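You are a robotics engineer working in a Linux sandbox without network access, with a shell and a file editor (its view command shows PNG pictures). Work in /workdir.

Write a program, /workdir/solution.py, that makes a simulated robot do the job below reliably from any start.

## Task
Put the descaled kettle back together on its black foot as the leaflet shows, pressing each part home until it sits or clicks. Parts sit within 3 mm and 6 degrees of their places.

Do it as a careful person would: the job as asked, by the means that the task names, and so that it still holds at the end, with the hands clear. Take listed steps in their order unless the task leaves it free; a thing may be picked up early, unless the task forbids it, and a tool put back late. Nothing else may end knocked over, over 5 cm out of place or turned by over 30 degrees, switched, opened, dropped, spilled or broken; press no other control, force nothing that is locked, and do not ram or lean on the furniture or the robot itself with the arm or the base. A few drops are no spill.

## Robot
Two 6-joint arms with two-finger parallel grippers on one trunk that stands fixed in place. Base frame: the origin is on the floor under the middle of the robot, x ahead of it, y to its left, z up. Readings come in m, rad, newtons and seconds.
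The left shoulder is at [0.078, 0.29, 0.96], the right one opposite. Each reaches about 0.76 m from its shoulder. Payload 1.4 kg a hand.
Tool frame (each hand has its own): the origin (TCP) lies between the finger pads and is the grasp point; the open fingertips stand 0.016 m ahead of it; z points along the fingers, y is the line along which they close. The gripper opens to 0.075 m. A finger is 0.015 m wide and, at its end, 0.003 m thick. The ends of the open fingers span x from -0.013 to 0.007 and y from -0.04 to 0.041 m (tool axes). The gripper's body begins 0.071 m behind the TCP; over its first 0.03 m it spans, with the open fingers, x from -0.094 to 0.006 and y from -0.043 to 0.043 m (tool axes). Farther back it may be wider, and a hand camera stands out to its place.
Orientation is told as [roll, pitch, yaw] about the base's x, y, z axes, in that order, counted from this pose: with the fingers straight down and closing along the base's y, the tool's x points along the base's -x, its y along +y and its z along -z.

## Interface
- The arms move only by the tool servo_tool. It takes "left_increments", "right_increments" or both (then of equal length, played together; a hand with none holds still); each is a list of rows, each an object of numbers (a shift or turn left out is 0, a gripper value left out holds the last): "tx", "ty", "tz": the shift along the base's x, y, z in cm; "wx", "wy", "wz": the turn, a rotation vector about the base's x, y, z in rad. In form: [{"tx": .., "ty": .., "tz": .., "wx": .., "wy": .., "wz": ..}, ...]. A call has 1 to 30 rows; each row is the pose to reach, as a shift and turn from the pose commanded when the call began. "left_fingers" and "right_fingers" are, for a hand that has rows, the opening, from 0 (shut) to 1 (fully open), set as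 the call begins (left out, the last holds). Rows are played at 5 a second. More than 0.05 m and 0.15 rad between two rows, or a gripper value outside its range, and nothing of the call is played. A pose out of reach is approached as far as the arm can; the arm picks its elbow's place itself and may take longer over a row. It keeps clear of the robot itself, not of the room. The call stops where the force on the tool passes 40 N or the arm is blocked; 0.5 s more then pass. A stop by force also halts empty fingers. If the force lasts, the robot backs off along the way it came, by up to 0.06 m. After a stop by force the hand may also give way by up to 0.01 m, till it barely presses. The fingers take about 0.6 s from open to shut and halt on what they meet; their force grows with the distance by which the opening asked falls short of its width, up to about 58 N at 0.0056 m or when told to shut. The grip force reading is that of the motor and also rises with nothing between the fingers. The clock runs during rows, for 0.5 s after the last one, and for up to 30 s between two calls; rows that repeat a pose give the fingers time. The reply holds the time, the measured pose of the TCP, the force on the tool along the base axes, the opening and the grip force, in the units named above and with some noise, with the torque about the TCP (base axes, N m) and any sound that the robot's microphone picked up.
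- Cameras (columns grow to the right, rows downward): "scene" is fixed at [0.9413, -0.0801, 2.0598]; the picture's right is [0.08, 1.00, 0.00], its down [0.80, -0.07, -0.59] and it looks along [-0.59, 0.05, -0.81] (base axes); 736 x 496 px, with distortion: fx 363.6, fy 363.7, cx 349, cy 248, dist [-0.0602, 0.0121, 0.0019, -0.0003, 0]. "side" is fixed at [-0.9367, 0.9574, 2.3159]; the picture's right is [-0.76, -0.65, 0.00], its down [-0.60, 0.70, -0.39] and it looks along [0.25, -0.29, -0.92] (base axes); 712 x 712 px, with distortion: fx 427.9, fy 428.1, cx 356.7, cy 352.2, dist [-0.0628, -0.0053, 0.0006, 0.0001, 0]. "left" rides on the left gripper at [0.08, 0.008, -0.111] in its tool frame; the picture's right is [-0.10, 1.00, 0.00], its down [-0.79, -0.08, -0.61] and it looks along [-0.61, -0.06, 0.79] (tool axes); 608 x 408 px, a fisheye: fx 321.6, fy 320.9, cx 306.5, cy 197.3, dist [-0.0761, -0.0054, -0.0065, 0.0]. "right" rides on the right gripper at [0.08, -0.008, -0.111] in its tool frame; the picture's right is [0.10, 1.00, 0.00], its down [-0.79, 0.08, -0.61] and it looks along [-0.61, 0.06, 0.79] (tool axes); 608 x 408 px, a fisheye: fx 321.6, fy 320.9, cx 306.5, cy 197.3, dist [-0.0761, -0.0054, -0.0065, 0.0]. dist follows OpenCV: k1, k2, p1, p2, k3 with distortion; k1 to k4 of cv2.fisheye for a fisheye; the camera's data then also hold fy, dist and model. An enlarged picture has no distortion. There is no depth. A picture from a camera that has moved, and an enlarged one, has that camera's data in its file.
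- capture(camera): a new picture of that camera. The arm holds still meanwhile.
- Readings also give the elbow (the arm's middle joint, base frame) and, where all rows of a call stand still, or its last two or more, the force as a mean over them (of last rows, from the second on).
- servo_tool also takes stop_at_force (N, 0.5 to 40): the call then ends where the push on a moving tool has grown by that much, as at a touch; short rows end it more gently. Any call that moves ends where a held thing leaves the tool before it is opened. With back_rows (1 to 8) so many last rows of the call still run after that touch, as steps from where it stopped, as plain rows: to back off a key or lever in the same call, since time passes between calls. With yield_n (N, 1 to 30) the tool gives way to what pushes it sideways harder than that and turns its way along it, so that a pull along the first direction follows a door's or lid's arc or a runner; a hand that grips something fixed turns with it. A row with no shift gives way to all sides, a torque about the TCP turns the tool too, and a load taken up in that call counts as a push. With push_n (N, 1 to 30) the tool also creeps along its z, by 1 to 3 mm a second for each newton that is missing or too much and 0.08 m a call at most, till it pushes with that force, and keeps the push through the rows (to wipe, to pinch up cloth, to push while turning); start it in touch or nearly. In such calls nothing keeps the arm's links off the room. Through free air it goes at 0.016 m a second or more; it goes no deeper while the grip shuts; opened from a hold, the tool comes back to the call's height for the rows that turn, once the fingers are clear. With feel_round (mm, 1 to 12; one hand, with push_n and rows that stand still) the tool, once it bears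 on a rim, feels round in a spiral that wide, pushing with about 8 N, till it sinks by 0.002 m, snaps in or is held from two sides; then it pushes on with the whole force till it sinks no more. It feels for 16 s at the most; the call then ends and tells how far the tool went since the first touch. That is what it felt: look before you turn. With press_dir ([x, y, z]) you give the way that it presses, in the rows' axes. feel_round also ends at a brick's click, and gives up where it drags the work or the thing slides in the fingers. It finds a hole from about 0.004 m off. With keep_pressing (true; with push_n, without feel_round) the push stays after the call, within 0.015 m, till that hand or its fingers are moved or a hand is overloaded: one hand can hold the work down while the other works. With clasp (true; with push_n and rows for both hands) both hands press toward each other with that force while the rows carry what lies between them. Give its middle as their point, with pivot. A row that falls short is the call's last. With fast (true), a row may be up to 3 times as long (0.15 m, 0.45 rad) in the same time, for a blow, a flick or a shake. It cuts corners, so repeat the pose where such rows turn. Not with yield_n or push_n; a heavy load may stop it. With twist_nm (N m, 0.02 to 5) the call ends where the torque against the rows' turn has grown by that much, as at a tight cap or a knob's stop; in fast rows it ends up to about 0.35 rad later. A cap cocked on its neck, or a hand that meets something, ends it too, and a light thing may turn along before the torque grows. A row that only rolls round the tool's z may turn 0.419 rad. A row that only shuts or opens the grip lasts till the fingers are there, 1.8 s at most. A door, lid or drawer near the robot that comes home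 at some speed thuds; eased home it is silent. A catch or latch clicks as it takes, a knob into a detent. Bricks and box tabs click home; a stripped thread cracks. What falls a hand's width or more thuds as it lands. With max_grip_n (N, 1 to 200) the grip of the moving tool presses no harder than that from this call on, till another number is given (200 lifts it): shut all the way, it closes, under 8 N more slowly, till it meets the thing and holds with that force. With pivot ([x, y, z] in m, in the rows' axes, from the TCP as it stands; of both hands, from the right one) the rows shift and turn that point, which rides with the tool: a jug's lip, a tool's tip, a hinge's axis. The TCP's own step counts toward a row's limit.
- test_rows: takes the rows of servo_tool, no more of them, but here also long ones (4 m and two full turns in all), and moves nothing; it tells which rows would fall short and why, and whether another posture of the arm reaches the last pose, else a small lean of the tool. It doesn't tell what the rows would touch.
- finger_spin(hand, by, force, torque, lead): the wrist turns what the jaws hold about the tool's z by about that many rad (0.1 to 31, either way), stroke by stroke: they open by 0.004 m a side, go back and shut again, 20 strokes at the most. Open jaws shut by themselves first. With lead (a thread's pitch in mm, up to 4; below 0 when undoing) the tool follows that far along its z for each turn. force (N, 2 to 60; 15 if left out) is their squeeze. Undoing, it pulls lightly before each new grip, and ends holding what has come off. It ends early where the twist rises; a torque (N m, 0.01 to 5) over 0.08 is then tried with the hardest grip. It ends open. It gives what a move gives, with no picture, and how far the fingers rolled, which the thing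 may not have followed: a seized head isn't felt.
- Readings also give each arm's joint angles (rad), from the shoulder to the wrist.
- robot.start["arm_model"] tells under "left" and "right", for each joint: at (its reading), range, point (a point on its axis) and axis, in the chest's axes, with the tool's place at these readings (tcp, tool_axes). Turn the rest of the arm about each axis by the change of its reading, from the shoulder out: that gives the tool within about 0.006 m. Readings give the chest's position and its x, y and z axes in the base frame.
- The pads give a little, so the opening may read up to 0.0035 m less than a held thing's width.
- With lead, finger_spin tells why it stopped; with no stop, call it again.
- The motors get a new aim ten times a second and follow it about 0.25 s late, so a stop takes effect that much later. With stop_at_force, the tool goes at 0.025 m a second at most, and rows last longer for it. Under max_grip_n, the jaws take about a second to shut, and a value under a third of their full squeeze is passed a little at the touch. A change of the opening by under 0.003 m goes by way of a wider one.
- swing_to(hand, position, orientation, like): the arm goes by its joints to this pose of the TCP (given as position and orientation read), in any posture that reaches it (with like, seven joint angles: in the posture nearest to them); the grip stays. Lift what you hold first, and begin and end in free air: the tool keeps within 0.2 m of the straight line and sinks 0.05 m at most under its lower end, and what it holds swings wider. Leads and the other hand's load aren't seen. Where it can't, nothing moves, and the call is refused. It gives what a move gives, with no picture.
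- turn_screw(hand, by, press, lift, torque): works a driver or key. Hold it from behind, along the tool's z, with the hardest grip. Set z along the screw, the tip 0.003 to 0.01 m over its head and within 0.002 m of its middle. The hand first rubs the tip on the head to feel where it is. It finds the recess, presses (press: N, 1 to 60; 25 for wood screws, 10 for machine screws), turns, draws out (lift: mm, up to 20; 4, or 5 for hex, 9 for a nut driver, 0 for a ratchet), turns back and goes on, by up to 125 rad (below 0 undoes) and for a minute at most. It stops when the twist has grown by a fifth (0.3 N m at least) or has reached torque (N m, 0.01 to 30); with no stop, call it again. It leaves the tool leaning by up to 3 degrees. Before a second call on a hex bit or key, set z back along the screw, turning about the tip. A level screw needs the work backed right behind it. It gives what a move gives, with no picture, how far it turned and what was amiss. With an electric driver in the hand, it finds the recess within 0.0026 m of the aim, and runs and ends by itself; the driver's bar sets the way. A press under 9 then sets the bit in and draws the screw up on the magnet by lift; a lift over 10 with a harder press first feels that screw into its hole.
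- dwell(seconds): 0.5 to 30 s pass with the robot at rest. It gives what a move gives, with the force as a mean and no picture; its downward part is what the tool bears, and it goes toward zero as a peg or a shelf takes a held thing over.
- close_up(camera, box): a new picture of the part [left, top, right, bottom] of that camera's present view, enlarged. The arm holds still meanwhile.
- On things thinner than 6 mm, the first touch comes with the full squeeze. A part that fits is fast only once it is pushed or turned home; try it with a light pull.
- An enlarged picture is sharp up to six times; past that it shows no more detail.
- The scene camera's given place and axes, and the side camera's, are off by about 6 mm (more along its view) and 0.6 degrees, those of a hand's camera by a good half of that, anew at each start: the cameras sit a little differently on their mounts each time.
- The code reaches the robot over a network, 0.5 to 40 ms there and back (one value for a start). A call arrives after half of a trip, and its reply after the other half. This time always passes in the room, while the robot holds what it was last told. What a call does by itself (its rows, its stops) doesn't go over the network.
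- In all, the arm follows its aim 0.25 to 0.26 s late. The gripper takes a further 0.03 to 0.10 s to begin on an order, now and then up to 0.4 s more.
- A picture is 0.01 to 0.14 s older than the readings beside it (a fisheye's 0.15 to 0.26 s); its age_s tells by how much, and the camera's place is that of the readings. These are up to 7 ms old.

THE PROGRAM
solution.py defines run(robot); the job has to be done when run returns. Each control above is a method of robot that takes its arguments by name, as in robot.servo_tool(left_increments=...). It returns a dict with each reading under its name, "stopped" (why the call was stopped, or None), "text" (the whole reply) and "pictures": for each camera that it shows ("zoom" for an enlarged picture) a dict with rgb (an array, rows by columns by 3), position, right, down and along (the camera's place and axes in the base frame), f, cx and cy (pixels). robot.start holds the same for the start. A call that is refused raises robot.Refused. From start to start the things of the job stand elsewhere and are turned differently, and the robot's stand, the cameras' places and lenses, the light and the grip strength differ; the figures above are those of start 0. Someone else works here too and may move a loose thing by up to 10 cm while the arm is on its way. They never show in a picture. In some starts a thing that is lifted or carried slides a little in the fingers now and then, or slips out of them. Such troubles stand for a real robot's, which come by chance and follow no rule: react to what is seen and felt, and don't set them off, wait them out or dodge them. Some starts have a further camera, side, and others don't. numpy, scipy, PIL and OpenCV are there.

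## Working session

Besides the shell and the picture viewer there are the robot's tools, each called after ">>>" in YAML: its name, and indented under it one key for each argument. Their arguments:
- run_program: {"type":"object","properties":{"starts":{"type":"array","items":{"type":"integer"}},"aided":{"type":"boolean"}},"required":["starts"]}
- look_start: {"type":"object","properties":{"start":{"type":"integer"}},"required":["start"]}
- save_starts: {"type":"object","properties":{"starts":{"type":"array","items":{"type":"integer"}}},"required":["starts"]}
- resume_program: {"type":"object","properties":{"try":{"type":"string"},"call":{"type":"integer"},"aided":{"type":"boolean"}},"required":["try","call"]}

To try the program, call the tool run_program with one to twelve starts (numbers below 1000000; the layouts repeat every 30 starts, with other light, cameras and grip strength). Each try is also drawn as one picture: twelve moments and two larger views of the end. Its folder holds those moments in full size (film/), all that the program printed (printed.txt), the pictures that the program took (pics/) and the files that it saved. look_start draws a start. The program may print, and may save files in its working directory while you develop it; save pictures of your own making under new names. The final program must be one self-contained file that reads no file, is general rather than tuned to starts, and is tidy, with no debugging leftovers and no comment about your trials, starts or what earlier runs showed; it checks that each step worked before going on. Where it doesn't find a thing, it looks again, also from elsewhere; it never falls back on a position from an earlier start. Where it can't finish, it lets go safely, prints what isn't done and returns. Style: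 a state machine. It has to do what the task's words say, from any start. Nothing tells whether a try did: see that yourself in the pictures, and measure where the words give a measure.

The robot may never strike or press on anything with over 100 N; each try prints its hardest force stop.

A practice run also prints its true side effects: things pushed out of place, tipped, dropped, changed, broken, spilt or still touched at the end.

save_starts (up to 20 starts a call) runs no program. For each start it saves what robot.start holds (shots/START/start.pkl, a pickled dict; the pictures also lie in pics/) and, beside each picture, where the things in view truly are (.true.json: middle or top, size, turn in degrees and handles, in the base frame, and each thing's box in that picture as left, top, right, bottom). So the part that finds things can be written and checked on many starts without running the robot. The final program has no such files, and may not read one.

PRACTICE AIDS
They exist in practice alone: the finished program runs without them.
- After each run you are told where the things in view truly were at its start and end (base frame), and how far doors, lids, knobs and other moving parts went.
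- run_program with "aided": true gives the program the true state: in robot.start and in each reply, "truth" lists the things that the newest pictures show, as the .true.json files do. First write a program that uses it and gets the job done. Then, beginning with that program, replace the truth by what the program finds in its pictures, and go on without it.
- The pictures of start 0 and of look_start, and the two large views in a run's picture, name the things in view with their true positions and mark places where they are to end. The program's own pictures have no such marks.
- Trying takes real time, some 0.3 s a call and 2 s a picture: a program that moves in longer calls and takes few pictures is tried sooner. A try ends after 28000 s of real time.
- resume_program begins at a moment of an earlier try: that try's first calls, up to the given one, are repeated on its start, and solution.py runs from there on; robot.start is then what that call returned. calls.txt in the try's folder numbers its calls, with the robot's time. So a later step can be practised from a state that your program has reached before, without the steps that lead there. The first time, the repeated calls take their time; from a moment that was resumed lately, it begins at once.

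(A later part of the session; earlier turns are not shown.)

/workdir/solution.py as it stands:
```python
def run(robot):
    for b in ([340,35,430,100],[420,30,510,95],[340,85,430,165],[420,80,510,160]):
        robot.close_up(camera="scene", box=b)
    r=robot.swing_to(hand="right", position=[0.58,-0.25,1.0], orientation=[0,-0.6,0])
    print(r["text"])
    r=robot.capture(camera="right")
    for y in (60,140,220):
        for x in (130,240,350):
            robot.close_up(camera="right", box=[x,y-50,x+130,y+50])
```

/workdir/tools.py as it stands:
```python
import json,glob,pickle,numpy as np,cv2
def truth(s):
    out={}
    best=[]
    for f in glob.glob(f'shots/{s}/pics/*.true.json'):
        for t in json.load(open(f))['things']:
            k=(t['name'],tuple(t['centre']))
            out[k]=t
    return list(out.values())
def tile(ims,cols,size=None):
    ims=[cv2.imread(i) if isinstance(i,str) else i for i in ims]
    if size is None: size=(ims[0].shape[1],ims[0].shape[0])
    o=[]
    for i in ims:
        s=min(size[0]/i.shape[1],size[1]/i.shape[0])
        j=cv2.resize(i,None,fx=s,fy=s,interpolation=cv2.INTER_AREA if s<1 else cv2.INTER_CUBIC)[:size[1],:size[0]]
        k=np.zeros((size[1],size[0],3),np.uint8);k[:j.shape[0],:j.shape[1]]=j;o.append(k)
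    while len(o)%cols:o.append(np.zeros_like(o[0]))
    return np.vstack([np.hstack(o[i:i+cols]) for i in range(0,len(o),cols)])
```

View /tmp/a.png

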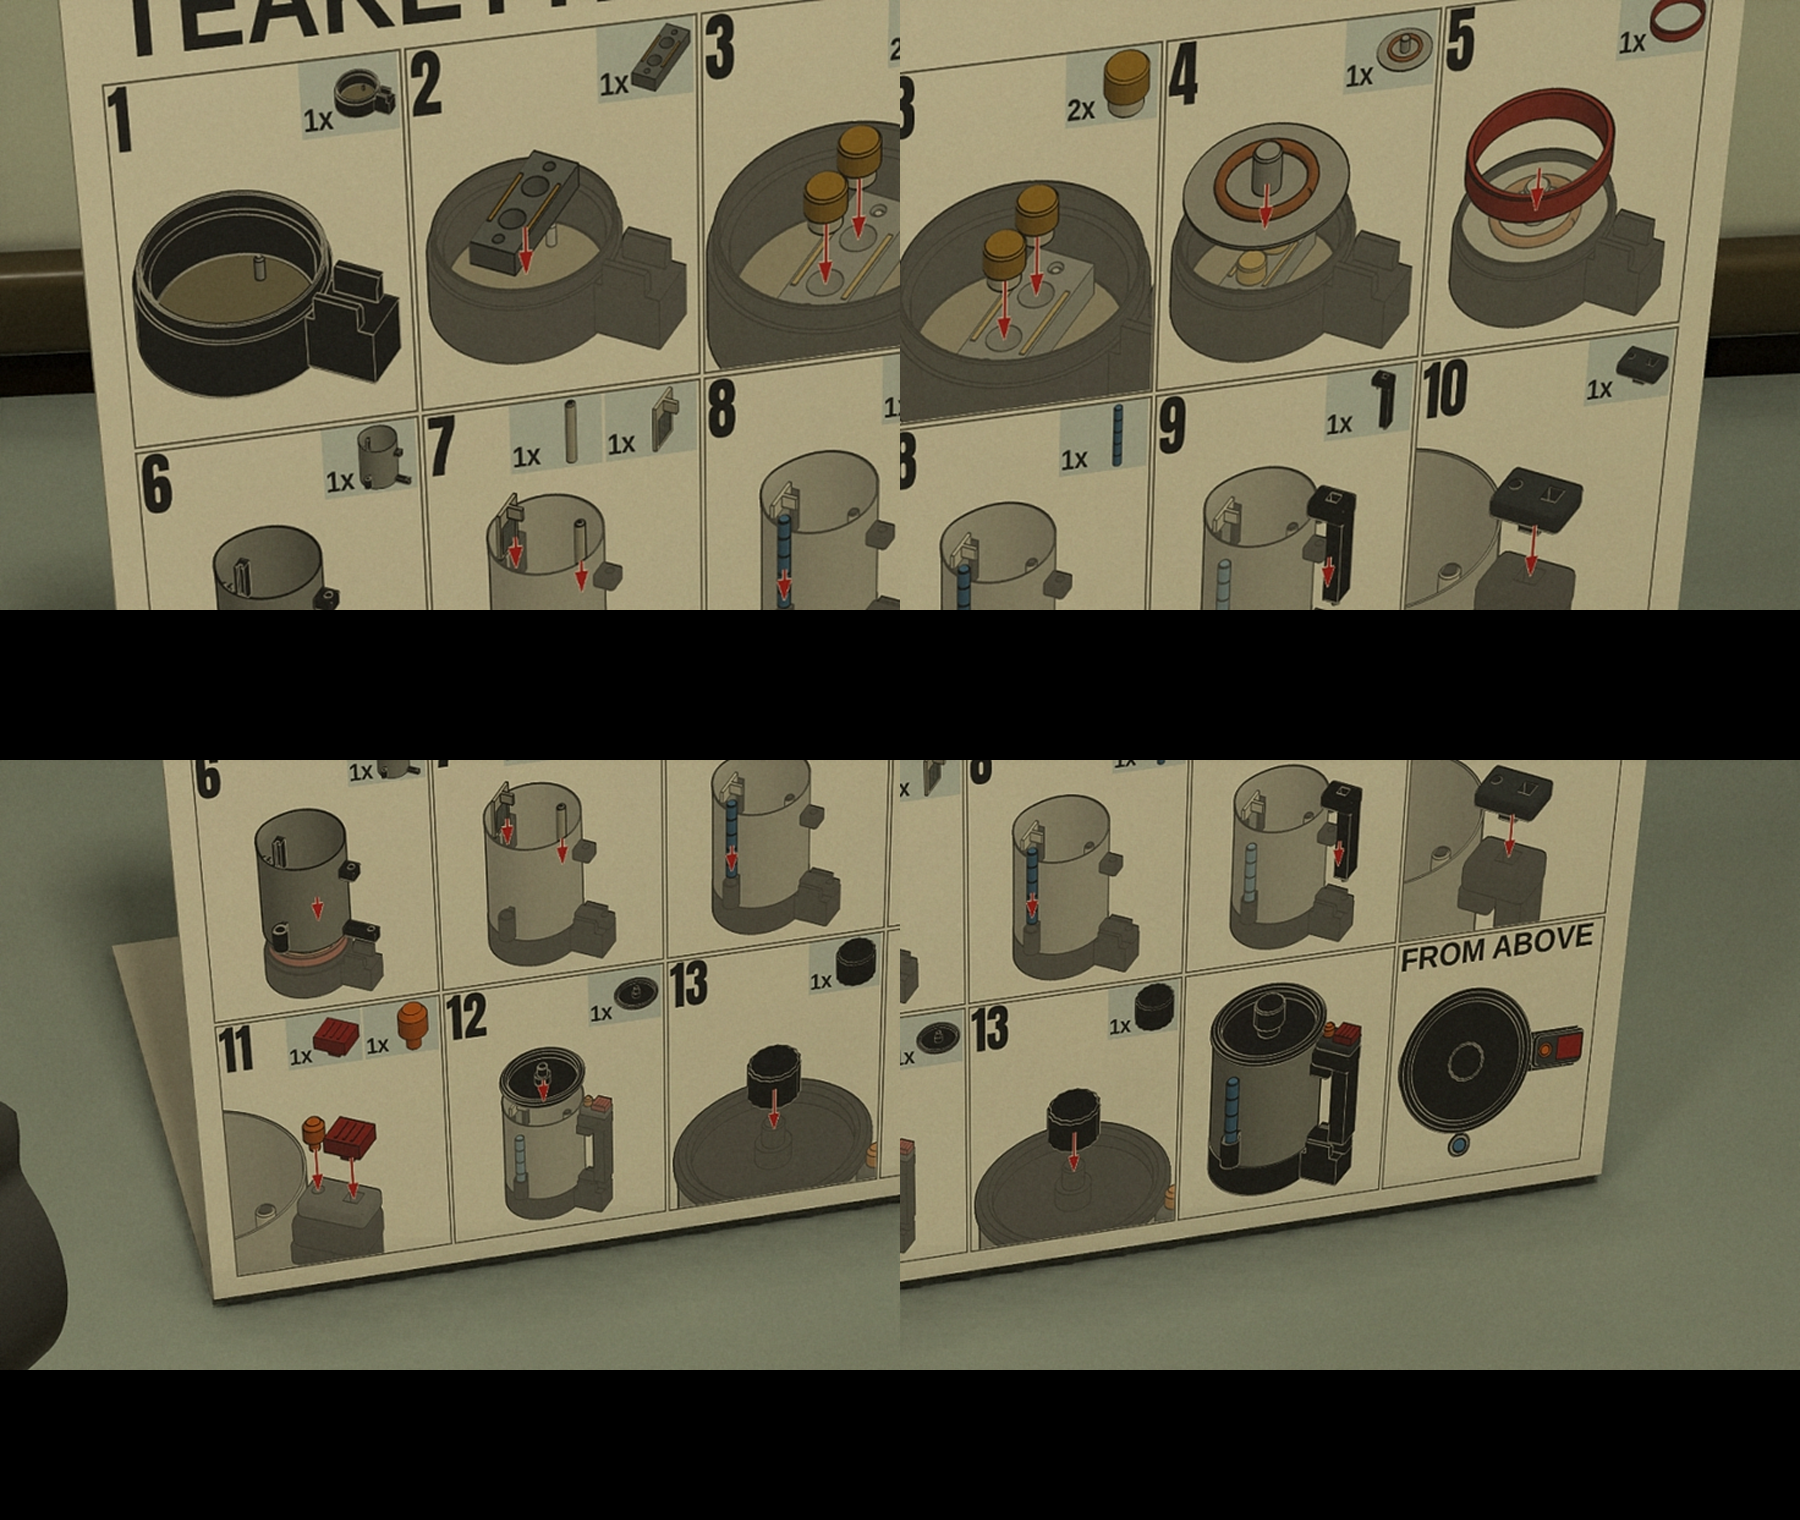

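```bash
cd /workdir; python3 -c "
from tools import *
cv2.imwrite('/tmp/a.png',tile(['runs/003_start3/pics/006_right.png']+[f'runs/003_start3/pics/{s:03d}_zoom.png' for s in (10,11,12,13,14)],3,(608,470)))
"
```

```text
(no output)
```

View /tmp/a.png

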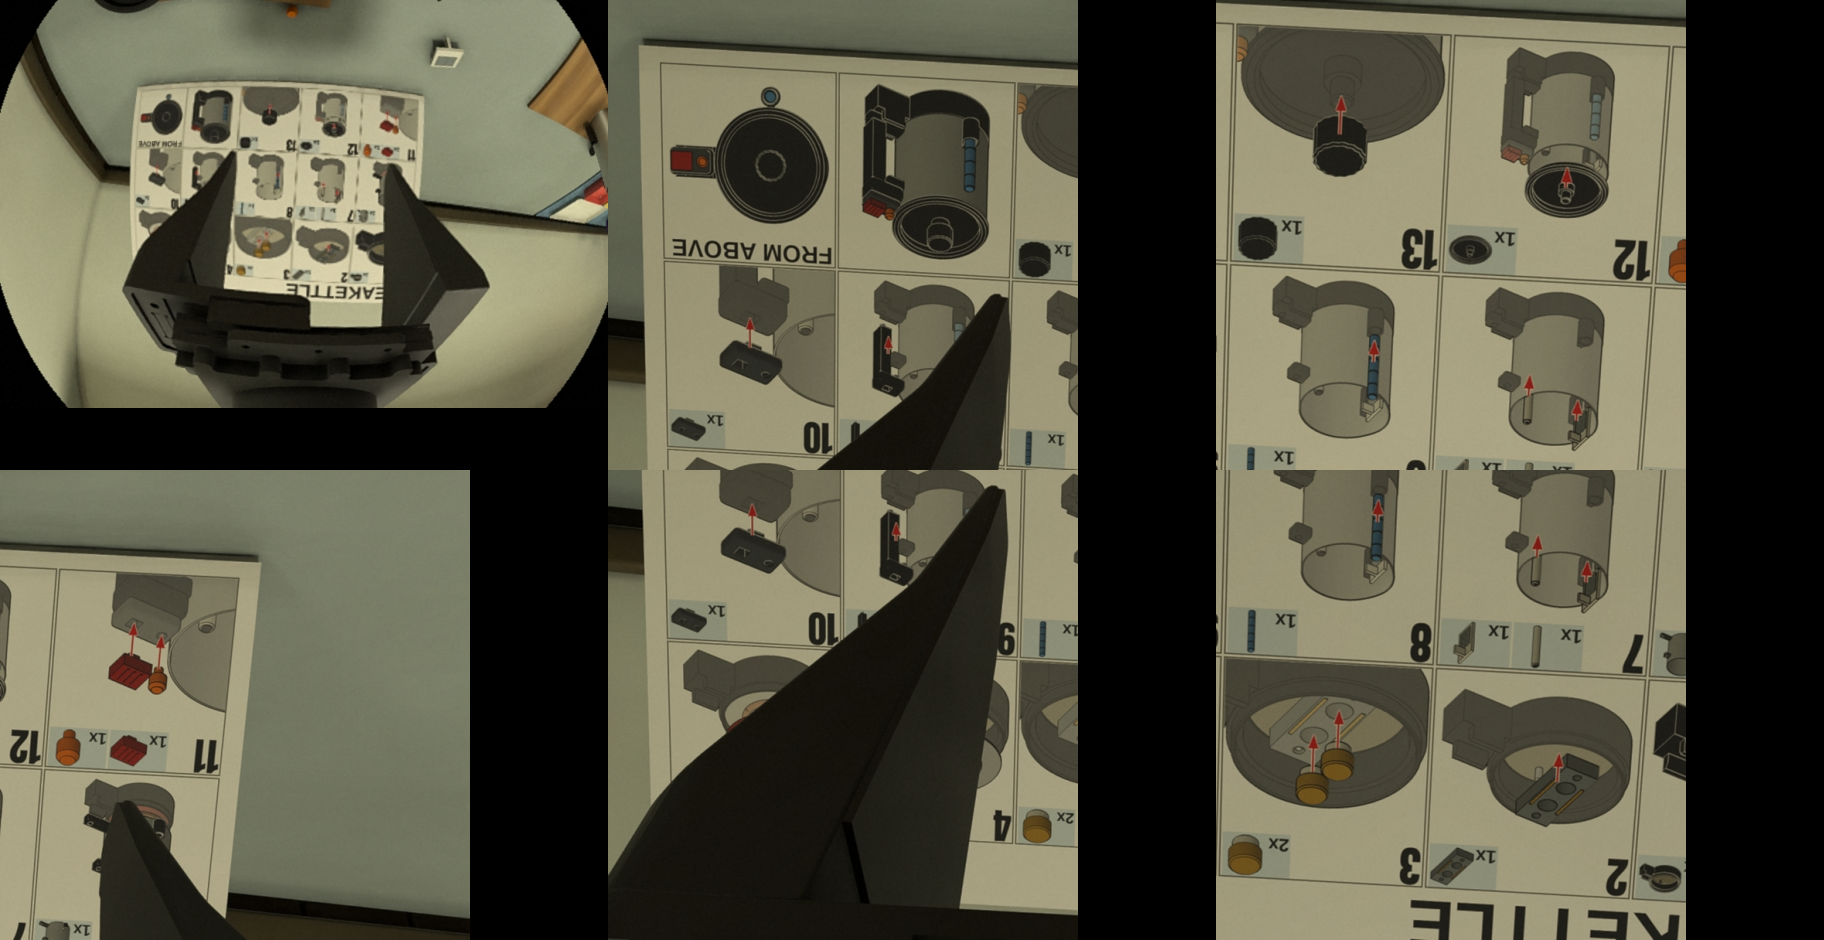

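```bash
cd /workdir; python3 -c "
import pickle,numpy as np
from scipy.spatial.transform import Rotation as Ro
np.set_printoptions(precision=4,suppress=True,linewidth=200)
for s in (0,1,7):
  d=pickle.load(open(f'shots/{s}/start.pkl','rb'))
  for h in ('left','right'):
    m=d['arm_model'][h]
    q=np.array([0,0,0,np.pi/2,np.pi/2,np.pi/2,0]);R=np.eye(3);t=np.zeros(3);P=[];A=[]
    for i in range(7):
        if i==2: continue
        p=np.array(m['point'][i]);a=np.array(m['axis'][i])
        P.append(R@p+t);A.append(R@a)
        r=Ro.from_rotvec(a*(q[i]-m['at'][i])).as_matrix()
        t=t+R@(p-r@p);R=R@r
    print(s,h,np.array(P).round(4).tolist(),R@m['tcp']+t)
    if s==0:print(np.array(A).round(3).tolist(),(R@np.array(m['tool_axes']).T).round(3).tolist())
    c=d['pictures'][h]; Rt=Ro.from_euler('xyz',d[h+'_orientation']).as_matrix()@np.diag([-1,1,-1])
    print('  cam',Rt.T@(c['position']-d[h+'_position']),Rt.T@c['right'],Rt.T@c['down'],Rt.T@c['along'],c['cx'],c['cy'],c['dist'])
"
```

```text
0 left [[0.06, 0.3, -0.0409], [0.08, 0.3, -0.0], [0.08, 0.2999, 0.264], [0.325, 0.3, 0.324], [0.3645, 0.3, 0.25], [0.325, 0.3, 0.2147]] [0.2811 0.3    0.0837]
[[0.0, 0.0, -1.0], [0.0, 1.0, 0.0], [0.0, 1.0, -0.0], [0.0, 1.0, 0.0], [1.0, -0.0, -0.0], [-0.0, 0.0, 1.0]] [[-1.0, 0.0, 0.0], [0.0, 1.0, -0.0], [0.0, -0.0, -1.0]]
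  cam [ 0.0809  0.0087 -0.1106] [-0.096   0.9954 -0.0005] [-0.7879 -0.0764 -0.6111] [-0.6083 -0.0583  0.7916] 306.5 197.3 [-0.0761 -0.0054 -0.0065  0.    ]
0 right [[0.06, -0.3, -0.0409], [0.08, -0.3, 0.0], [0.08, -0.3, 0.264], [0.3249, -0.3, 0.324], [0.3645, -0.3, 0.2501], [0.3249, -0.3, 0.2147]] [ 0.281  -0.3001  0.0837]
[[0.0, 0.0, 1.0], [0.0, 1.0, 0.0], [0.0, 1.0, 0.0], [0.0, 1.0, 0.0], [-1.0, 0.0, -0.0], [0.0, 0.0, -1.0]] [[-1.0, 0.0, 0.0], [0.0, 1.0, 0.0], [-0.0, 0.0, -1.0]]
  cam [ 0.0799 -0.0077 -0.1107] [ 0.0991  0.995  -0.0002] [-0.7871  0.0784 -0.6118] [-0.6087  0.0607  0.791 ] 306.5 197.3 [-0.0761 -0.0054 -0.0065  0.    ]
1 left [[0.06, 0.3, -0.0409], [0.08, 0.3, 0.0], [0.08, 0.3, 0.264], [0.325, 0.3, 0.324], [0.3645, 0.2999, 0.25], [0.325, 0.2999, 0.2147]] [0.281  0.3    0.0837]
  cam [ 0.0808  0.007  -0.1106] [-0.0994  0.9951  0.0009] [-0.7856 -0.078  -0.6139] [-0.6107 -0.0616  0.7894] 306.5 197.3 [-0.0761 -0.0054 -0.0065  0.    ]
1 right [[0.06, -0.3, -0.0409], [0.08, -0.3, 0.0], [0.0801, -0.3, 0.264], [0.325, -0.3, 0.324], [0.3645, -0.3, 0.25], [0.325, -0.3001, 0.2147]] [ 0.281  -0.3     0.0837]
  cam [ 0.0812 -0.0075 -0.1102] [0.0949 0.9955 0.001 ] [-0.786   0.0755 -0.6136] [-0.611   0.0574  0.7896] 306.5 197.3 [-0.0761 -0.0054 -0.0065  0.    ]
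7 left [[0.06, 0.3, -0.0409], [0.08, 0.3, 0.0], [0.08, 0.3, 0.264], [0.325, 0.3, 0.324], [0.3646, 0.3001, 0.2499], [0.325, 0.3001, 0.2147]] [0.281  0.3    0.0837]
  cam [ 0.0811  0.0089 -0.1103] [-0.0951  0.9954 -0.0002] [-0.7875 -0.0754 -0.6117] [-0.6089 -0.058   0.7911] 306.5 197.3 [-0.0761 -0.0054 -0.0065  0.    ]
7 right [[0.06, -0.3, -0.0409], [0.08, -0.3, 0.0], [0.08, -0.2999, 0.2641], [0.325, -0.3, 0.324], [0.3646, -0.3, 0.2499], [0.3251, -0.3, 0.2147]] [ 0.2811 -0.3     0.0837]
  cam [ 0.0797 -0.0077 -0.1105] [ 0.0994  0.995  -0.0003] [-0.7873  0.0784 -0.6115] [-0.6083  0.061   0.7913] 306.5 197.3 [-0.0761 -0.0054 -0.0065  0.    ]
```

```bash
mkdir -p /workdir/src; cd /workdir; cat > src/a_base.py <<'E'
import itertools
import math

import cv2
import numpy as np
from scipy import ndimage
from scipy.spatial.transform import Rotation

MM = 1e-3
DEG = math.pi / 180
EX, EY, EZ = np.eye(3)
FINGERS_DOWN = np.diag([-1.0, 1.0, -1.0])


# ---------------------------------------------------------------- geometry

def unit(v):
    v = np.asarray(v, float)
    return v / (np.linalg.norm(v, axis=-1, keepdims=True) + 1e-15)


def norm(v):
    return float(np.linalg.norm(v))


def rot(vector):
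    """Rotation matrix of a rotation vector."""
    return cv2.Rodrigues(np.asarray(vector, float).reshape(3, 1))[0]


def rotvec(matrix):
    return Rotation.from_matrix(matrix[..., :3, :3]).as_rotvec()


def pose(rotation=None, place=(0, 0, 0)):
    T = np.eye(4)
    if rotation is not None:
        T[:3, :3] = rotation
    T[:3, 3] = place
    return T


def inv(T):
    return pose(T[:3, :3].T, -T[:3, :3].T @ T[:3, 3])


def carry(T, points):
    return np.asarray(points, float) @ T[:3, :3].T + T[:3, 3]


def shifted(T, shift):
    return pose(T[:3, :3], T[:3, 3] + shift)


def turned(T, vector, about=None):
    """T turned by a rotation vector of the base frame about a point (its own origin by default)."""
    about = T[:3, 3] if about is None else np.asarray(about)
    R = rot(vector)
    return pose(R @ T[:3, :3], about + R @ (T[:3, 3] - about))


def gap(A, B):
    """Shift and turn, in the base frame, that lead from pose A to pose B."""
    return B[:3, 3] - A[:3, 3], rotvec(B[:3, :3] @ A[:3, :3].T)


def blend(A, B, share):
    shift, turn = gap(A, B)
    return pose(rot(turn * share) @ A[:3, :3], A[:3, 3] + shift * share)


def swing(a, b):
    """The shortest rotation vector that takes direction a to direction b."""
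    a, b = unit(a), unit(b)
    axis = np.cross(a, b)
    if norm(axis) < 1e-9 and a @ b < 0:
        return math.pi * unit(np.cross(a, EX if abs(a[0]) < 0.9 else EY))
    return unit(axis) * math.atan2(norm(axis), a @ b)


def wrap(angle):
    return (angle + math.pi) % (2 * math.pi) - math.pi


def skew(v):
    v = np.asarray(v, float)
    S = np.zeros(v.shape[:-1] + (3, 3))
    S[..., 2, 1], S[..., 0, 2], S[..., 1, 0] = v[..., 0], v[..., 1], v[..., 2]
    return S - np.swapaxes(S, -1, -2)


# -------------------------------------------------------------- kinematics

class Chain:
    """One arm: a yaw joint, three parallel pitch joints and a two-joint wrist."""

    MOVING = [0, 1, 3, 4, 5, 6]
    SQUARE = np.array([0, 0, 1, 1, 1, 0]) * math.pi / 2

    def __init__(self, model, chest):
        self.limits = np.array(model["range"], float)[self.MOVING]
        self.points = np.array(model["point"], float)[self.MOVING] + chest
        self.axes = unit(np.array(model["axis"], float)[self.MOVING])
        self.zero = np.array(model["at"], float)[self.MOVING]
        self.tool = pose(rot(rotvec(np.array(model["tool_axes"], float).T)), np.array(model["tcp"]) + chest)
        self.tool, self.points, axes = self.forward(self.SQUARE)
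        self.tool[:3, :3] = FINGERS_DOWN
        self.axes, self.zero = np.round(axes), self.SQUARE
        self.signs = self.axes.sum(1)
        self.wrist = np.array([self.points[5, 0], self.points[5, 1], self.points[4, 2]])

    def forward(self, q):
        """Pose of the tool, and a point on and the direction of each joint's axis."""
        T, points, axes = np.eye(4), [], []
        for point, axis, angle in zip(self.points, self.axes, q - self.zero):
            points.append(carry(T, point))
            axes.append(T[:3, :3] @ axis)
            R = rot(axis * angle)
            T = T @ pose(R, point - R @ point)
        return T @ self.tool, np.array(points), np.array(axes)

    def jacobian(self, q):
        T, points, axes = self.forward(q)
        return np.vstack([np.cross(axes, T[:3, 3] - points).T, axes.T])

    def solve(self, T):
        """Joint angles for tool poses (any leading shape), and how far they stay from the limits."""
        R = T[..., :3, :3]
        wrist = T[..., :3, 3] + R @ carry(inv(self.tool), self.wrist) - self.points[0]
        yaw = np.arctan2(wrist[..., 1], wrist[..., 0])
        c, s = np.cos(yaw)[..., None], np.sin(yaw)[..., None]
        out, side, up = c * R[..., 0, :] + s * R[..., 1, :], c * R[..., 1, :] - s * R[..., 0, :], R[..., 2, :]
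        lean = np.arcsin(np.clip(side[..., 2], -1, 1))
        pitch = np.arctan2(-out[..., 2], -up[..., 2])
        roll = np.arctan2(-side[..., 0], side[..., 1])
        drop = self.points[3, 2] - self.wrist[2]
        shoulder, upper, fore = np.diff(self.points[:4], axis=0)[:, [0, 2]]
        r = np.hypot(wrist[..., 0], wrist[..., 1]) + drop * np.sin(pitch) - shoulder[0]
        h = wrist[..., 2] + drop * np.cos(pitch) - shoulder[1]
        a, b = norm(upper), norm(fore)
        cosine = (r * r + h * h - a * a - b * b) / (2 * a * b)
        bend = np.arccos(np.clip(cosine, -1, 1))
        first = np.arctan2(r, h) - np.arctan2(b * np.sin(bend), a + b * np.cos(bend))
        second = bend - math.atan2(*fore)
        q = self.zero + self.signs * np.stack([yaw, first, second, pitch - first - second, lean, roll], -1)
        margin = np.minimum(q - self.limits[:, 0], self.limits[:, 1] - q).min(-1)
        return q, np.minimum(margin, bend - 0.3 - np.maximum(cosine - 1, 0))
E
python3 -c "
exec(open('src/a_base.py').read())
import pickle
np.set_printoptions(precision=3,suppress=True,linewidth=200)
d=pickle.load(open('shots/0/start.pkl','rb'))
for h in ('left','right'):
  c=Chain(d['arm_model'][h],np.array(d['chest position']))
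  q=np.array([.3,.5,1.2,1.0,1.2,.7]);print(c.solve(c.forward(q)[0]))
print(c.forward(np.array([0.117, 0.618, 1.005, 0.922, 1.627, 0.087]))[0])
for yaw in (0,90):
 for pit in (0,10,20,30,45,60,90,-20,-45):
  s=''
  for z in (0.75,0.8,0.85,0.9,0.93,0.96,1.0,1.05):
    rs=np.arange(0.02,0.9,0.01)
    T=np.array([pose(rot(-EY*pit*DEG)@rot(EZ*yaw*DEG)@FINGERS_DOWN,[0.06+r,-0.3,z]) for r in rs])
    ok=rs[c.solve(T)[1]>0.03]
    s+='  z%.2f:'%z+('%.2f-%.2f'%(ok.min(),ok.max()) if len(ok) else '   --    ')
  print(yaw,'%3d'%pit,s)
"
```

```text
(array([0.3, 0.5, 1.2, 1. , 1.2, 0.7]), np.float64(0.5357547132678))
(array([0.3, 0.5, 1.2, 1. , 1.2, 0.7]), np.float64(0.5360306140933162))
[[-0.826 -0.013  0.564  0.577]
 [-0.01   1.     0.01  -0.245]
 [-0.564  0.003 -0.826  0.999]
 [ 0.     0.     0.     1.   ]]
0   0   z0.75:0.07-0.48  z0.80:0.03-0.47  z0.85:0.02-0.46  z0.90:0.02-0.45  z0.93:0.02-0.42  z0.96:0.05-0.40  z1.00:0.11-0.34  z1.05:   --    
0  10   z0.75:0.11-0.52  z0.80:0.06-0.52  z0.85:0.02-0.50  z0.90:0.02-0.49  z0.93:0.03-0.48  z0.96:0.05-0.46  z1.00:0.09-0.43  z1.05:0.17-0.34
0  20   z0.75:0.15-0.56  z0.80:0.11-0.56  z0.85:0.03-0.55  z0.90:0.03-0.53  z0.93:0.03-0.52  z0.96:0.05-0.50  z1.00:0.07-0.48  z1.05:0.12-0.44
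0  30   z0.75:0.20-0.61  z0.80:0.17-0.60  z0.85:0.07-0.59  z0.90:0.05-0.58  z0.93:0.05-0.57  z0.96:0.05-0.55  z1.00:0.06-0.53  z1.05:0.09-0.49
0  45   z0.75:0.26-0.66  z0.80:0.25-0.66  z0.85:0.14-0.65  z0.90:0.12-0.64  z0.93:0.10-0.63  z0.96:0.09-0.62  z1.00:0.09-0.60  z1.05:0.09-0.57
0  60   z0.75:0.34-0.71  z0.80:0.30-0.71  z0.85:0.29-0.71  z0.90:0.19-0.70  z0.93:0.17-0.69  z0.96:0.16-0.69  z1.00:0.13-0.67  z1.05:0.13-0.65
0  90   z0.75:0.59-0.74  z0.80:0.57-0.75  z0.85:0.54-0.76  z0.90:0.48-0.76  z0.93:0.41-0.76  z0.96:0.35-0.76  z1.00:0.30-0.76  z1.05:0.23-0.75
0 -20   z0.75:0.02-0.40  z0.80:0.02-0.39  z0.85:0.02-0.36  z0.90:0.02-0.32  z0.93:0.02-0.28  z0.96:0.08-0.21  z1.00:   --      z1.05:   --    
0 -45   z0.75:0.02-0.27  z0.80:0.02-0.25  z0.85:0.02-0.22  z0.90:0.02-0.16  z0.93:0.02-0.10  z0.96:   --      z1.00:   --      z1.05:   --    
90   0   z0.75:0.10-0.52  z0.80:0.05-0.52  z0.85:0.02-0.51  z0.90:0.02-0.49  z0.93:0.05-0.47  z0.96:0.09-0.44  z1.00:0.15-0.38  z1.05:   --    
90  10   z0.75:0.15-0.56  z0.80:0.10-0.56  z0.85:0.02-0.55  z0.90:0.03-0.53  z0.93:0.06-0.52  z0.96:0.08-0.51  z1.00:0.12-0.47  z1.05:0.19-0.40
90  20   z0.75:0.19-0.60  z0.80:0.16-0.60  z0.85:0.02-0.59  z0.90:0.05-0.58  z0.93:0.07-0.57  z0.96:0.08-0.55  z1.00:0.10-0.53  z1.05:0.14-0.49
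90  30   z0.75:0.23-0.64  z0.80:0.02-0.64  z0.85:0.02-0.63  z0.90:0.08-0.62  z0.93:0.09-0.61  z0.96:0.10-0.60  z1.00:0.11-0.58  z1.05:0.13-0.55
90  45   z0.75:0.02-0.69  z0.80:0.02-0.69  z0.85:0.02-0.69  z0.90:0.02-0.68  z0.93:0.12-0.67  z0.96:0.12-0.66  z1.00:0.13-0.65  z1.05:0.14-0.62
90  60   z0.75:0.02-0.72  z0.80:0.02-0.73  z0.85:0.02-0.73  z0.90:0.02-0.73  z0.93:0.14-0.72  z0.96:0.15-0.72  z1.00:0.15-0.70  z1.05:0.16-0.69
90  90   z0.75:0.02-0.72  z0.80:0.02-0.74  z0.85:0.02-0.75  z0.90:0.02-0.76  z0.93:0.04-0.76  z0.96:0.10-0.76  z1.00:0.34-0.76  z1.05:0.28-0.75
90 -20   z0.75:0.03-0.44  z0.80:0.02-0.42  z0.85:0.02-0.39  z0.90:0.02-0.34  z0.93:0.06-0.29  z0.96:   --      z1.00:   --      z1.05:   --    
90 -45   z0.75:0.02-0.29  z0.80:0.02-0.26  z0.85:0.02-0.22  z0.90:0.02-0.12  z0.93:   --      z0.96:   --      z1.00:   --      z1.05:   --    
```

```bash
cd /workdir; cat > src/x_dev.py <<'E'

import os, time, pickle
class Dev:
    def __init__(s, robot):
        s.robot=robot; s.r=robot.start; s.log=[]; s.t0=time.time()
        am=pickle.load(open('/workdir/shots/0/start.pkl','rb'))['arm_model'] if 'arm_model' not in robot.start else robot.start['arm_model']
        s.ch={h:Chain(am[h],np.array([0,0,0.96])) for h in ('left','right')}
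        s.cmd={h:s.read(h) for h in s.ch}
        s.log.append(('start',{},robot.start,0))
    def read(s,h):
        return pose(Rotation.from_euler('xyz',s.r[h+'_orientation']).as_matrix()@FINGERS_DOWN,s.r[h+'_position'])
    def q(s,h): return np.array(s.r[h+'_joint angles'])[Chain.MOVING]
    def call(s,name,**k):
        t=time.time()
        r=getattr(s.robot,name)(**k)
        if 'left_position' in r: s.r=r
        s.log.append((name,k,r,time.time()-t))
        return r
    def rows(s,h,Ts):
        out=[]
        for T in Ts:
            a,b=gap(s.cmd[h],T)
            out.append(dict(zip(('tx','ty','tz','wx','wy','wz'),map(float,np.r_[a*100,b]))))
        return out
    def go(s,h,T,fingers=None,step=0.04,hold=0,**k):
        a,b=gap(s.cmd[h],T)
        n=max(1,math.ceil(max(norm(a)/step,norm(b)/0.14)))
        Ts=[blend(s.cmd[h],T,(i+1)/n) for i in range(n)]+[T]*hold
        if fingers is not None:k[h+'_fingers']=fingers
        for i in range(0,len(Ts),30):
            r=s.call('servo_tool',**{h+'_increments':s.rows(h,Ts[i:i+30])},**k)
            s.cmd[h]=Ts[i:i+30][-1]
            if r['stopped'] or 'out of reach' in r['text']: print('!!',r['stopped'],[l for l in r['text'].split('\n') if 'reach' in l])
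        return r
    def fine(s,h,T,n=3,**k):
        s.go(h,T,**k)
        for i in range(n):
            a,b=gap(s.read(h),T)
            s.go(h,turned(shifted(s.cmd[h],a),b))
    def save(s):
        pickle.dump(s.log,open('log.pkl','wb'))
        print('real',time.time()-s.t0,s.t0,{n:(len([1 for l in s.log if l[0]==n]),round(np.mean([l[3] for l in s.log if l[0]==n]),2)) for n in set(l[0] for l in s.log)})
E
cat > /tmp/e.py <<'E'
def run(robot):
    np.set_printoptions(precision=1,suppress=True,linewidth=200)
    d=Dev(robot); print(os.getcwd(),os.path.exists('/workdir/tools.py'),os.cpu_count())
    rng=np.random.default_rng(1)
    for h,sg in (('left',1),('right',-1)):
        n=0
        while n<24:
            p=np.array([rng.uniform(0.28,0.55),sg*rng.uniform(0.0,0.4),rng.uniform(0.93,1.0)])
            az=math.atan2(p[1]-sg*0.3,p[0]-0.06)
            T=pose(rot(EZ*az)@rot(-EY*rng.uniform(-10,35)*DEG)@rot(EX*rng.uniform(-20,20)*DEG)@rot(EZ*rng.uniform(-80,80)*DEG)@FINGERS_DOWN,p)
            if min(d.ch[h].solve(blend(d.cmd[h],T,a))[1] for a in np.linspace(0.1,1,10))<0.08: continue
            n+=1
            d.go(h,T,hold=2)
            a,b=gap(T,d.read(h))
            r=d.call('capture',camera=h)
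            if n<6:print(h,a*1000,b/DEG,d.r[h+'_contact_force'],d.r[h+'_torque'])
        print(r.keys())
        d.go(h,pose(FINGERS_DOWN,[0.27,sg*0.4,0.95]))
    d.save()
E
cat src/a_base.py src/x_dev.py /tmp/e.py > solution.py
```

```text
(no output)
```

>>> run_program:
  starts: [0,4,6]
  aided: true

```text
start 0: the program ran to its end; ended at 135 s after 98 calls; force stops 0; side effects: none; picture: runs/004_start0/film.png
truly, at the start (base frame, m): kettle foot middle [0.555, -0.026, 0.765], turned 176.0 degrees; control block middle [0.483, -0.515, 0.747], turned -151.0 degrees; heating plate middle [0.398, -0.021, 0.753], turned -92.0 degrees; seal ring middle [0.426, 0.431, 0.756], turned -108.0 degrees; limescale filter middle [0.4, -0.543, 0.744], turned 139.0 degrees; steam pipe middle [0.538, -0.215, 0.783], turned -90.0 degrees; water gauge middle [0.518, -0.275, 0.796], turned -90.0 degrees; thermostat middle [0.342, -0.428, 0.749], turned 129.0 degrees; thermostat middle [0.532, -0.415, 0.757], turned 121.0 degrees; steel jug middle [0.467, 0.225, 0.81], turned 32.0 degrees; kettle handle middle [0.357, -0.234, 0.761], turned -138.0 degrees; switch block middle [0.472, -0.249, 0.758], turned -153.0 degrees; pilot lens middle [0.586, -0.173, 0.749], turned 149.0 degrees; rocker cap middle [0.568, -0.458, 0.748], turned -52.0 degrees; dished lid middle [0.613, -0.326, 0.763], turned -177.0 degrees; lid knob middle [0.524, -0.129, 0.75], turned -39.0 degrees
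truly, at the end (base frame, m): kettle foot middle [0.555, -0.026, 0.765], turned 176.0 degrees; control block middle [0.483, -0.515, 0.747], turned -151.0 degrees; heating plate middle [0.398, -0.021, 0.753], turned -92.0 degrees; seal ring middle [0.426, 0.431, 0.756], turned -108.0 degrees; limescale filter middle [0.4, -0.543, 0.744], turned 139.0 degrees; steam pipe middle [0.538, -0.215, 0.783], turned -90.0 degrees; water gauge middle [0.518, -0.275, 0.796], turned -90.0 degrees; thermostat middle [0.342, -0.428, 0.749], turned 129.0 degrees; thermostat middle [0.532, -0.415, 0.757], turned 121.0 degrees; steel jug middle [0.467, 0.225, 0.81], turned 32.0 degrees; kettle handle middle [0.357, -0.234, 0.761], turned -138.0 degrees; switch block middle [0.472, -0.249, 0.758], turned -153.0 degrees; rocker cap middle [0.568, -0.458, 0.748], turned -52.0 degrees; dished lid middle [0.613, -0.326, 0.763], turned -177.0 degrees; lid knob middle [0.524, -0.129, 0.75], turned -39.0 degrees; teakettle parts board middle [0.513, -0.315, 0.762], turned -90.0 degrees
/workdir/runs/004_start0 True 2
left [0.6 1.  4.9] [ 0.6 -0.3  0.5] [0.9, -0.1, 2.4] [0.0, 0.1, 0.04]
left [-1.8  2.3 -0.4] [ 0.6 -0.1  0.8] [-3.6, 0.1, -1.3] [0.05, -0.02, 0.08]
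left [-1.1  0.6 -0.3] [-0.6  0.2 -0.2] [-3.8, 1.8, -3.4] [-0.08, -0.01, -0.03]
left [-0.5  0.6  6.9] [-0.7 -0.2  0.3] [0.7, 1.1, 1.5] [-0.04, 0.05, -0.01]
left [ 2.7 -4.4 -0.8] [-0.5 -0.2  0.2] [3.6, -1.6, 0.9] [-0.06, -0.04, 0.06]
dict_keys(['stopped', 'text', 'taken', 'truth', 'pictures'])
right [0.4 0.  0.5] [0.5 0.1 0.2] [1.4, -2.2, 1.4] [0.03, 0.0, 0.04]
right [-0.7 -1.8 -1.3] [ 0.5  0.2 -0.7] [-0.1, -3.9, -1.0] [0.07, -0.01, 0.0]
right [ 0.2  0.1 -0.1] [-0.7  0.4  0.3] [1.5, 0.2, 1.0] [-0.01, 0.02, 0.03]
right [-0.6 -2.3 -0.3] [ 0.2 -0.  -0.7] [-0.8, -3.7, -1.5] [0.03, -0.01, -0.01]
right [ 0.7  2.3 -1.2] [0.1 0.2 0.7] [1.7, 3.1, 1.3] [0.01, 0.0, 0.02]
dict_keys(['stopped', 'text', 'taken', 'truth', 'pictures'])
real 108.93623232841492 1797974328.7989564 {'capture': (48, np.float64(0.9)), 'start': (1, np.float64(0.0)), 'servo_tool': (50, np.float64(1.31))}

start 4: the program ran to its end; ended at 136 s after 98 calls; force stops 0; side effects: none; picture: runs/004_start4/film.png
truly, at the start (base frame, m): kettle foot middle [0.489, -0.081, 0.765], turned 91.0 degrees; control block middle [0.301, -0.467, 0.755], turned 58.0 degrees; heating plate middle [0.391, 0.128, 0.761], turned -37.0 degrees; seal ring middle [0.483, 0.34, 0.757], turned 29.0 degrees; limescale filter middle [0.441, -0.459, 0.752], turned -112.0 degrees; steam pipe middle [0.488, -0.265, 0.783], turned -90.0 degrees; water gauge middle [0.468, -0.325, 0.796], turned -90.0 degrees; thermostat middle [0.326, -0.246, 0.757], turned -127.0 degrees; thermostat middle [0.385, -0.463, 0.757], turned -117.0 degrees; steel jug middle [0.58, 0.138, 0.81], turned 70.0 degrees; kettle handle middle [0.454, -0.381, 0.761], turned 107.0 degrees; switch block middle [0.552, -0.202, 0.75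], turned 75.0 degrees; pilot lens middle [0.443, -0.533, 0.749], turned 105.0 degrees; rocker cap middle [0.622, -0.331, 0.756], turned 93.0 degrees; dished lid middle [0.572, -0.504, 0.763], turned 101.0 degrees; lid knob middle [0.356, -0.002, 0.75], turned 127.0 degrees
truly, at the end (base frame, m): kettle foot middle [0.489, -0.081, 0.765], turned 91.0 degrees; control block middle [0.301, -0.467, 0.755], turned 58.0 degrees; heating plate middle [0.391, 0.128, 0.761], turned -37.0 degrees; seal ring middle [0.483, 0.34, 0.757], turned 29.0 degrees; limescale filter middle [0.441, -0.459, 0.752], turned -112.0 degrees; steam pipe middle [0.488, -0.265, 0.783], turned -90.0 degrees; water gauge middle [0.468, -0.325, 0.796], turned -90.0 degrees; thermostat middle [0.326, -0.246, 0.757], turned -127.0 degrees; thermostat middle [0.385, -0.463, 0.757], turned -117.0 degrees; steel jug middle [0.58, 0.138, 0.81], turned 70.0 degrees; kettle handle middle [0.454, -0.381, 0.761], turned 107.0 degrees; switch block middle [0.552, -0.202, 0.75], turned 75.0 degrees; pilot lens middle [0.443, -0.533, 0.749], turned 105.0 degrees; rocker cap middle [0.622, -0.331, 0.756], turned 93.0 degrees; dished lid middle [0.572, -0.504, 0.763], turned 101.0 degrees; lid knob middle [0.356, -0.002, 0.75], turned 127.0 degrees
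/workdir/runs/004_start4 True 2
left [-1.4 -0.7  1.5] [0.  0.6 0.4] [-2.0, -0.7, 0.5] [0.0, 0.09, 0.1]
left [-2.   2.8  0.2] [ 0.5 -0.2  0.5] [-3.0, -0.2, -2.3] [0.04, -0.04, 0.03]
left [-0.   1.7  1.5] [-0.4 -0.1 -0.1] [-3.5, 1.4, -2.6] [-0.05, -0.05, -0.06]
left [0.8 0.5 4.7] [-0.6 -0.3  0.5] [-0.3, 0.8, 2.5] [-0.02, 0.04, 0.02]
left [ 3.5 -1.9 -1.7] [-0.4 -0.1  0.3] [3.1, -0.5, 0.7] [-0.02, 0.0, 0.03]
dict_keys(['stopped', 'text', 'taken', 'truth', 'pictures'])
right [ 1.3  2.2 -0.1] [ 0.5 -0.1  0.1] [1.4, -2.6, 2.1] [0.04, 0.03, 0.04]
right [-0.5 -0.6  0.2] [ 0.5 -0.1 -0.5] [-1.0, -3.3, -1.5] [0.07, -0.03, -0.03]
right [ 1.6  1.3 -0.6] [-0.6  0.2  0.3] [1.8, 1.0, 0.3] [-0.04, 0.02, -0.01]
right [ 0.8 -2.8 -0. ] [ 0.2 -0.1 -0.4] [-3.0, -2.8, -0.5] [0.04, -0.06, 0.0]
right [ 3.2  4.7 -0.4] [0.4 0.  0.7] [2.8, 2.7, 1.3] [0.02, -0.01, 0.03]
dict_keys(['stopped', 'text', 'taken', 'truth', 'pictures'])
real 108.66691589355469 1797974328.232024 {'servo_tool': (50, np.float64(1.26)), 'capture': (48, np.float64(0.94)), 'start': (1, np.float64(0.0))}

start 6: the program ran to its end; ended at 133 s after 98 calls; force stops 0; side effects: none; picture: runs/004_start6/film.png
truly, at the start (base frame, m): kettle foot middle [0.598, -0.028, 0.765], turned 1.0 degrees; control block middle [0.498, -0.343, 0.755], turned 176.0 degrees; heating plate middle [0.402, 0.067, 0.753], turned 12.0 degrees; seal ring middle [0.397, 0.428, 0.755], turned 55.0 degrees; limescale filter middle [0.33, -0.367, 0.748], turned -22.0 degrees; steam pipe middle [0.538, -0.215, 0.783], turned -90.0 degrees; water gauge middle [0.518, -0.275, 0.796], turned -90.0 degrees; thermostat middle [0.422, -0.063, 0.749], turned -145.0 degrees; thermostat middle [0.331, -0.211, 0.749], turned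 -85.0 degrees; steel jug middle [0.632, 0.277, 0.81], turned 8.0 degrees; kettle handle middle [0.496, -0.194, 0.763], turned -19.0 degrees; switch block middle [0.385, -0.379, 0.758], turned -95.0 degrees; pilot lens middle [0.397, -0.471, 0.749], turned -33.0 degrees; rocker cap middle [0.364, -0.241, 0.756], turned -166.0 degrees; dished lid middle [0.598, -0.37, 0.763], turned -90.0 degrees; lid knob middle [0.496, -0.459, 0.756], turned -106.0 degrees
truly, at the end (base frame, m): kettle foot middle [0.598, -0.028, 0.765], turned 1.0 degrees; control block middle [0.498, -0.343, 0.755], turned 176.0 degrees; heating plate middle [0.402, 0.067, 0.753], turned 12.0 degrees; seal ring middle [0.397, 0.428, 0.755], turned 55.0 degrees; limescale filter middle [0.33, -0.367, 0.748], turned -22.0 degrees; steam pipe middle [0.538, -0.215, 0.783], turned -90.0 degrees; water gauge middle [0.518, -0.275, 0.796], turned -90.0 degrees; thermostat middle [0.422, -0.063, 0.749], turned -145.0 degrees; thermostat middle [0.331, -0.211, 0.749], turned -85.0 degrees; steel jug middle [0.632, 0.277, 0.81], turned 8.0 degrees; kettle handle middle [0.496, -0.194, 0.763], turned -19.0 degrees; switch block middle [0.385, -0.379, 0.758], turned -95.0 degrees; pilot lens middle [0.397, -0.471, 0.749], turned -33.0 degrees; rocker cap middle [0.364, -0.241, 0.756], turned -166.0 degrees; dished lid middle [0.598, -0.37, 0.763], turned -90.0 degrees; lid knob middle [0.496, -0.459, 0.756], turned -106.0 degrees
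/workdir/runs/004_start6 True 2
left [ 0.7 -1.   7.4] [ 0.3 -0.   0.5] [-1.1, -1.4, -0.5] [0.01, 0.05, 0.07]
left [-0.6  2.5  3.9] [ 0.2 -0.1  0.6] [-3.7, 0.4, -2.2] [0.03, -0.07, -0.02]
left [0.7 0.8 2.6] [-0.5 -0.  -0.2] [-3.0, 2.5, -2.7] [-0.06, -0.01, -0.01]
left [ 0.2 -0.2  6.9] [-0.5 -0.2  0.5] [-0.2, 0.4, 0.9] [-0.03, 0.06, -0.01]
left [ 2.9 -2.3 -0.3] [-0.2  0.1 -0.1] [3.2, -1.9, 1.6] [-0.04, -0.04, 0.04]
dict_keys(['stopped', 'text', 'taken', 'truth', 'pictures'])
right [ 3.4 -0.2 -3.6] [0.3 0.1 0.3] [1.4, -1.8, 1.2] [0.04, -0.01, 0.04]
right [ 0.9 -2.4 -0.4] [ 0.5  0.1 -0.6] [-1.5, -3.0, -2.2] [0.05, 0.01, -0.02]
right [ 0.1  0.2 -0.2] [-0.6  0.3  0.4] [2.7, 1.1, 1.1] [-0.06, 0.03, 0.0]
right [-0.  -2.8 -0.1] [ 0.2 -0.1 -0.8] [-0.7, -3.1, -1.3] [0.03, -0.06, -0.04]
right [ 2.6  3.  -0.6] [ 0.  -0.   0.7] [2.4, 2.4, 0.7] [-0.01, -0.04, 0.08]
dict_keys(['stopped', 'text', 'taken', 'truth', 'pictures'])
real 108.45616245269775 1797974329.987337 {'capture': (48, np.float64(0.93)), 'servo_tool': (50, np.float64(1.27)), 'start': (1, np.float64(0.0))}
```

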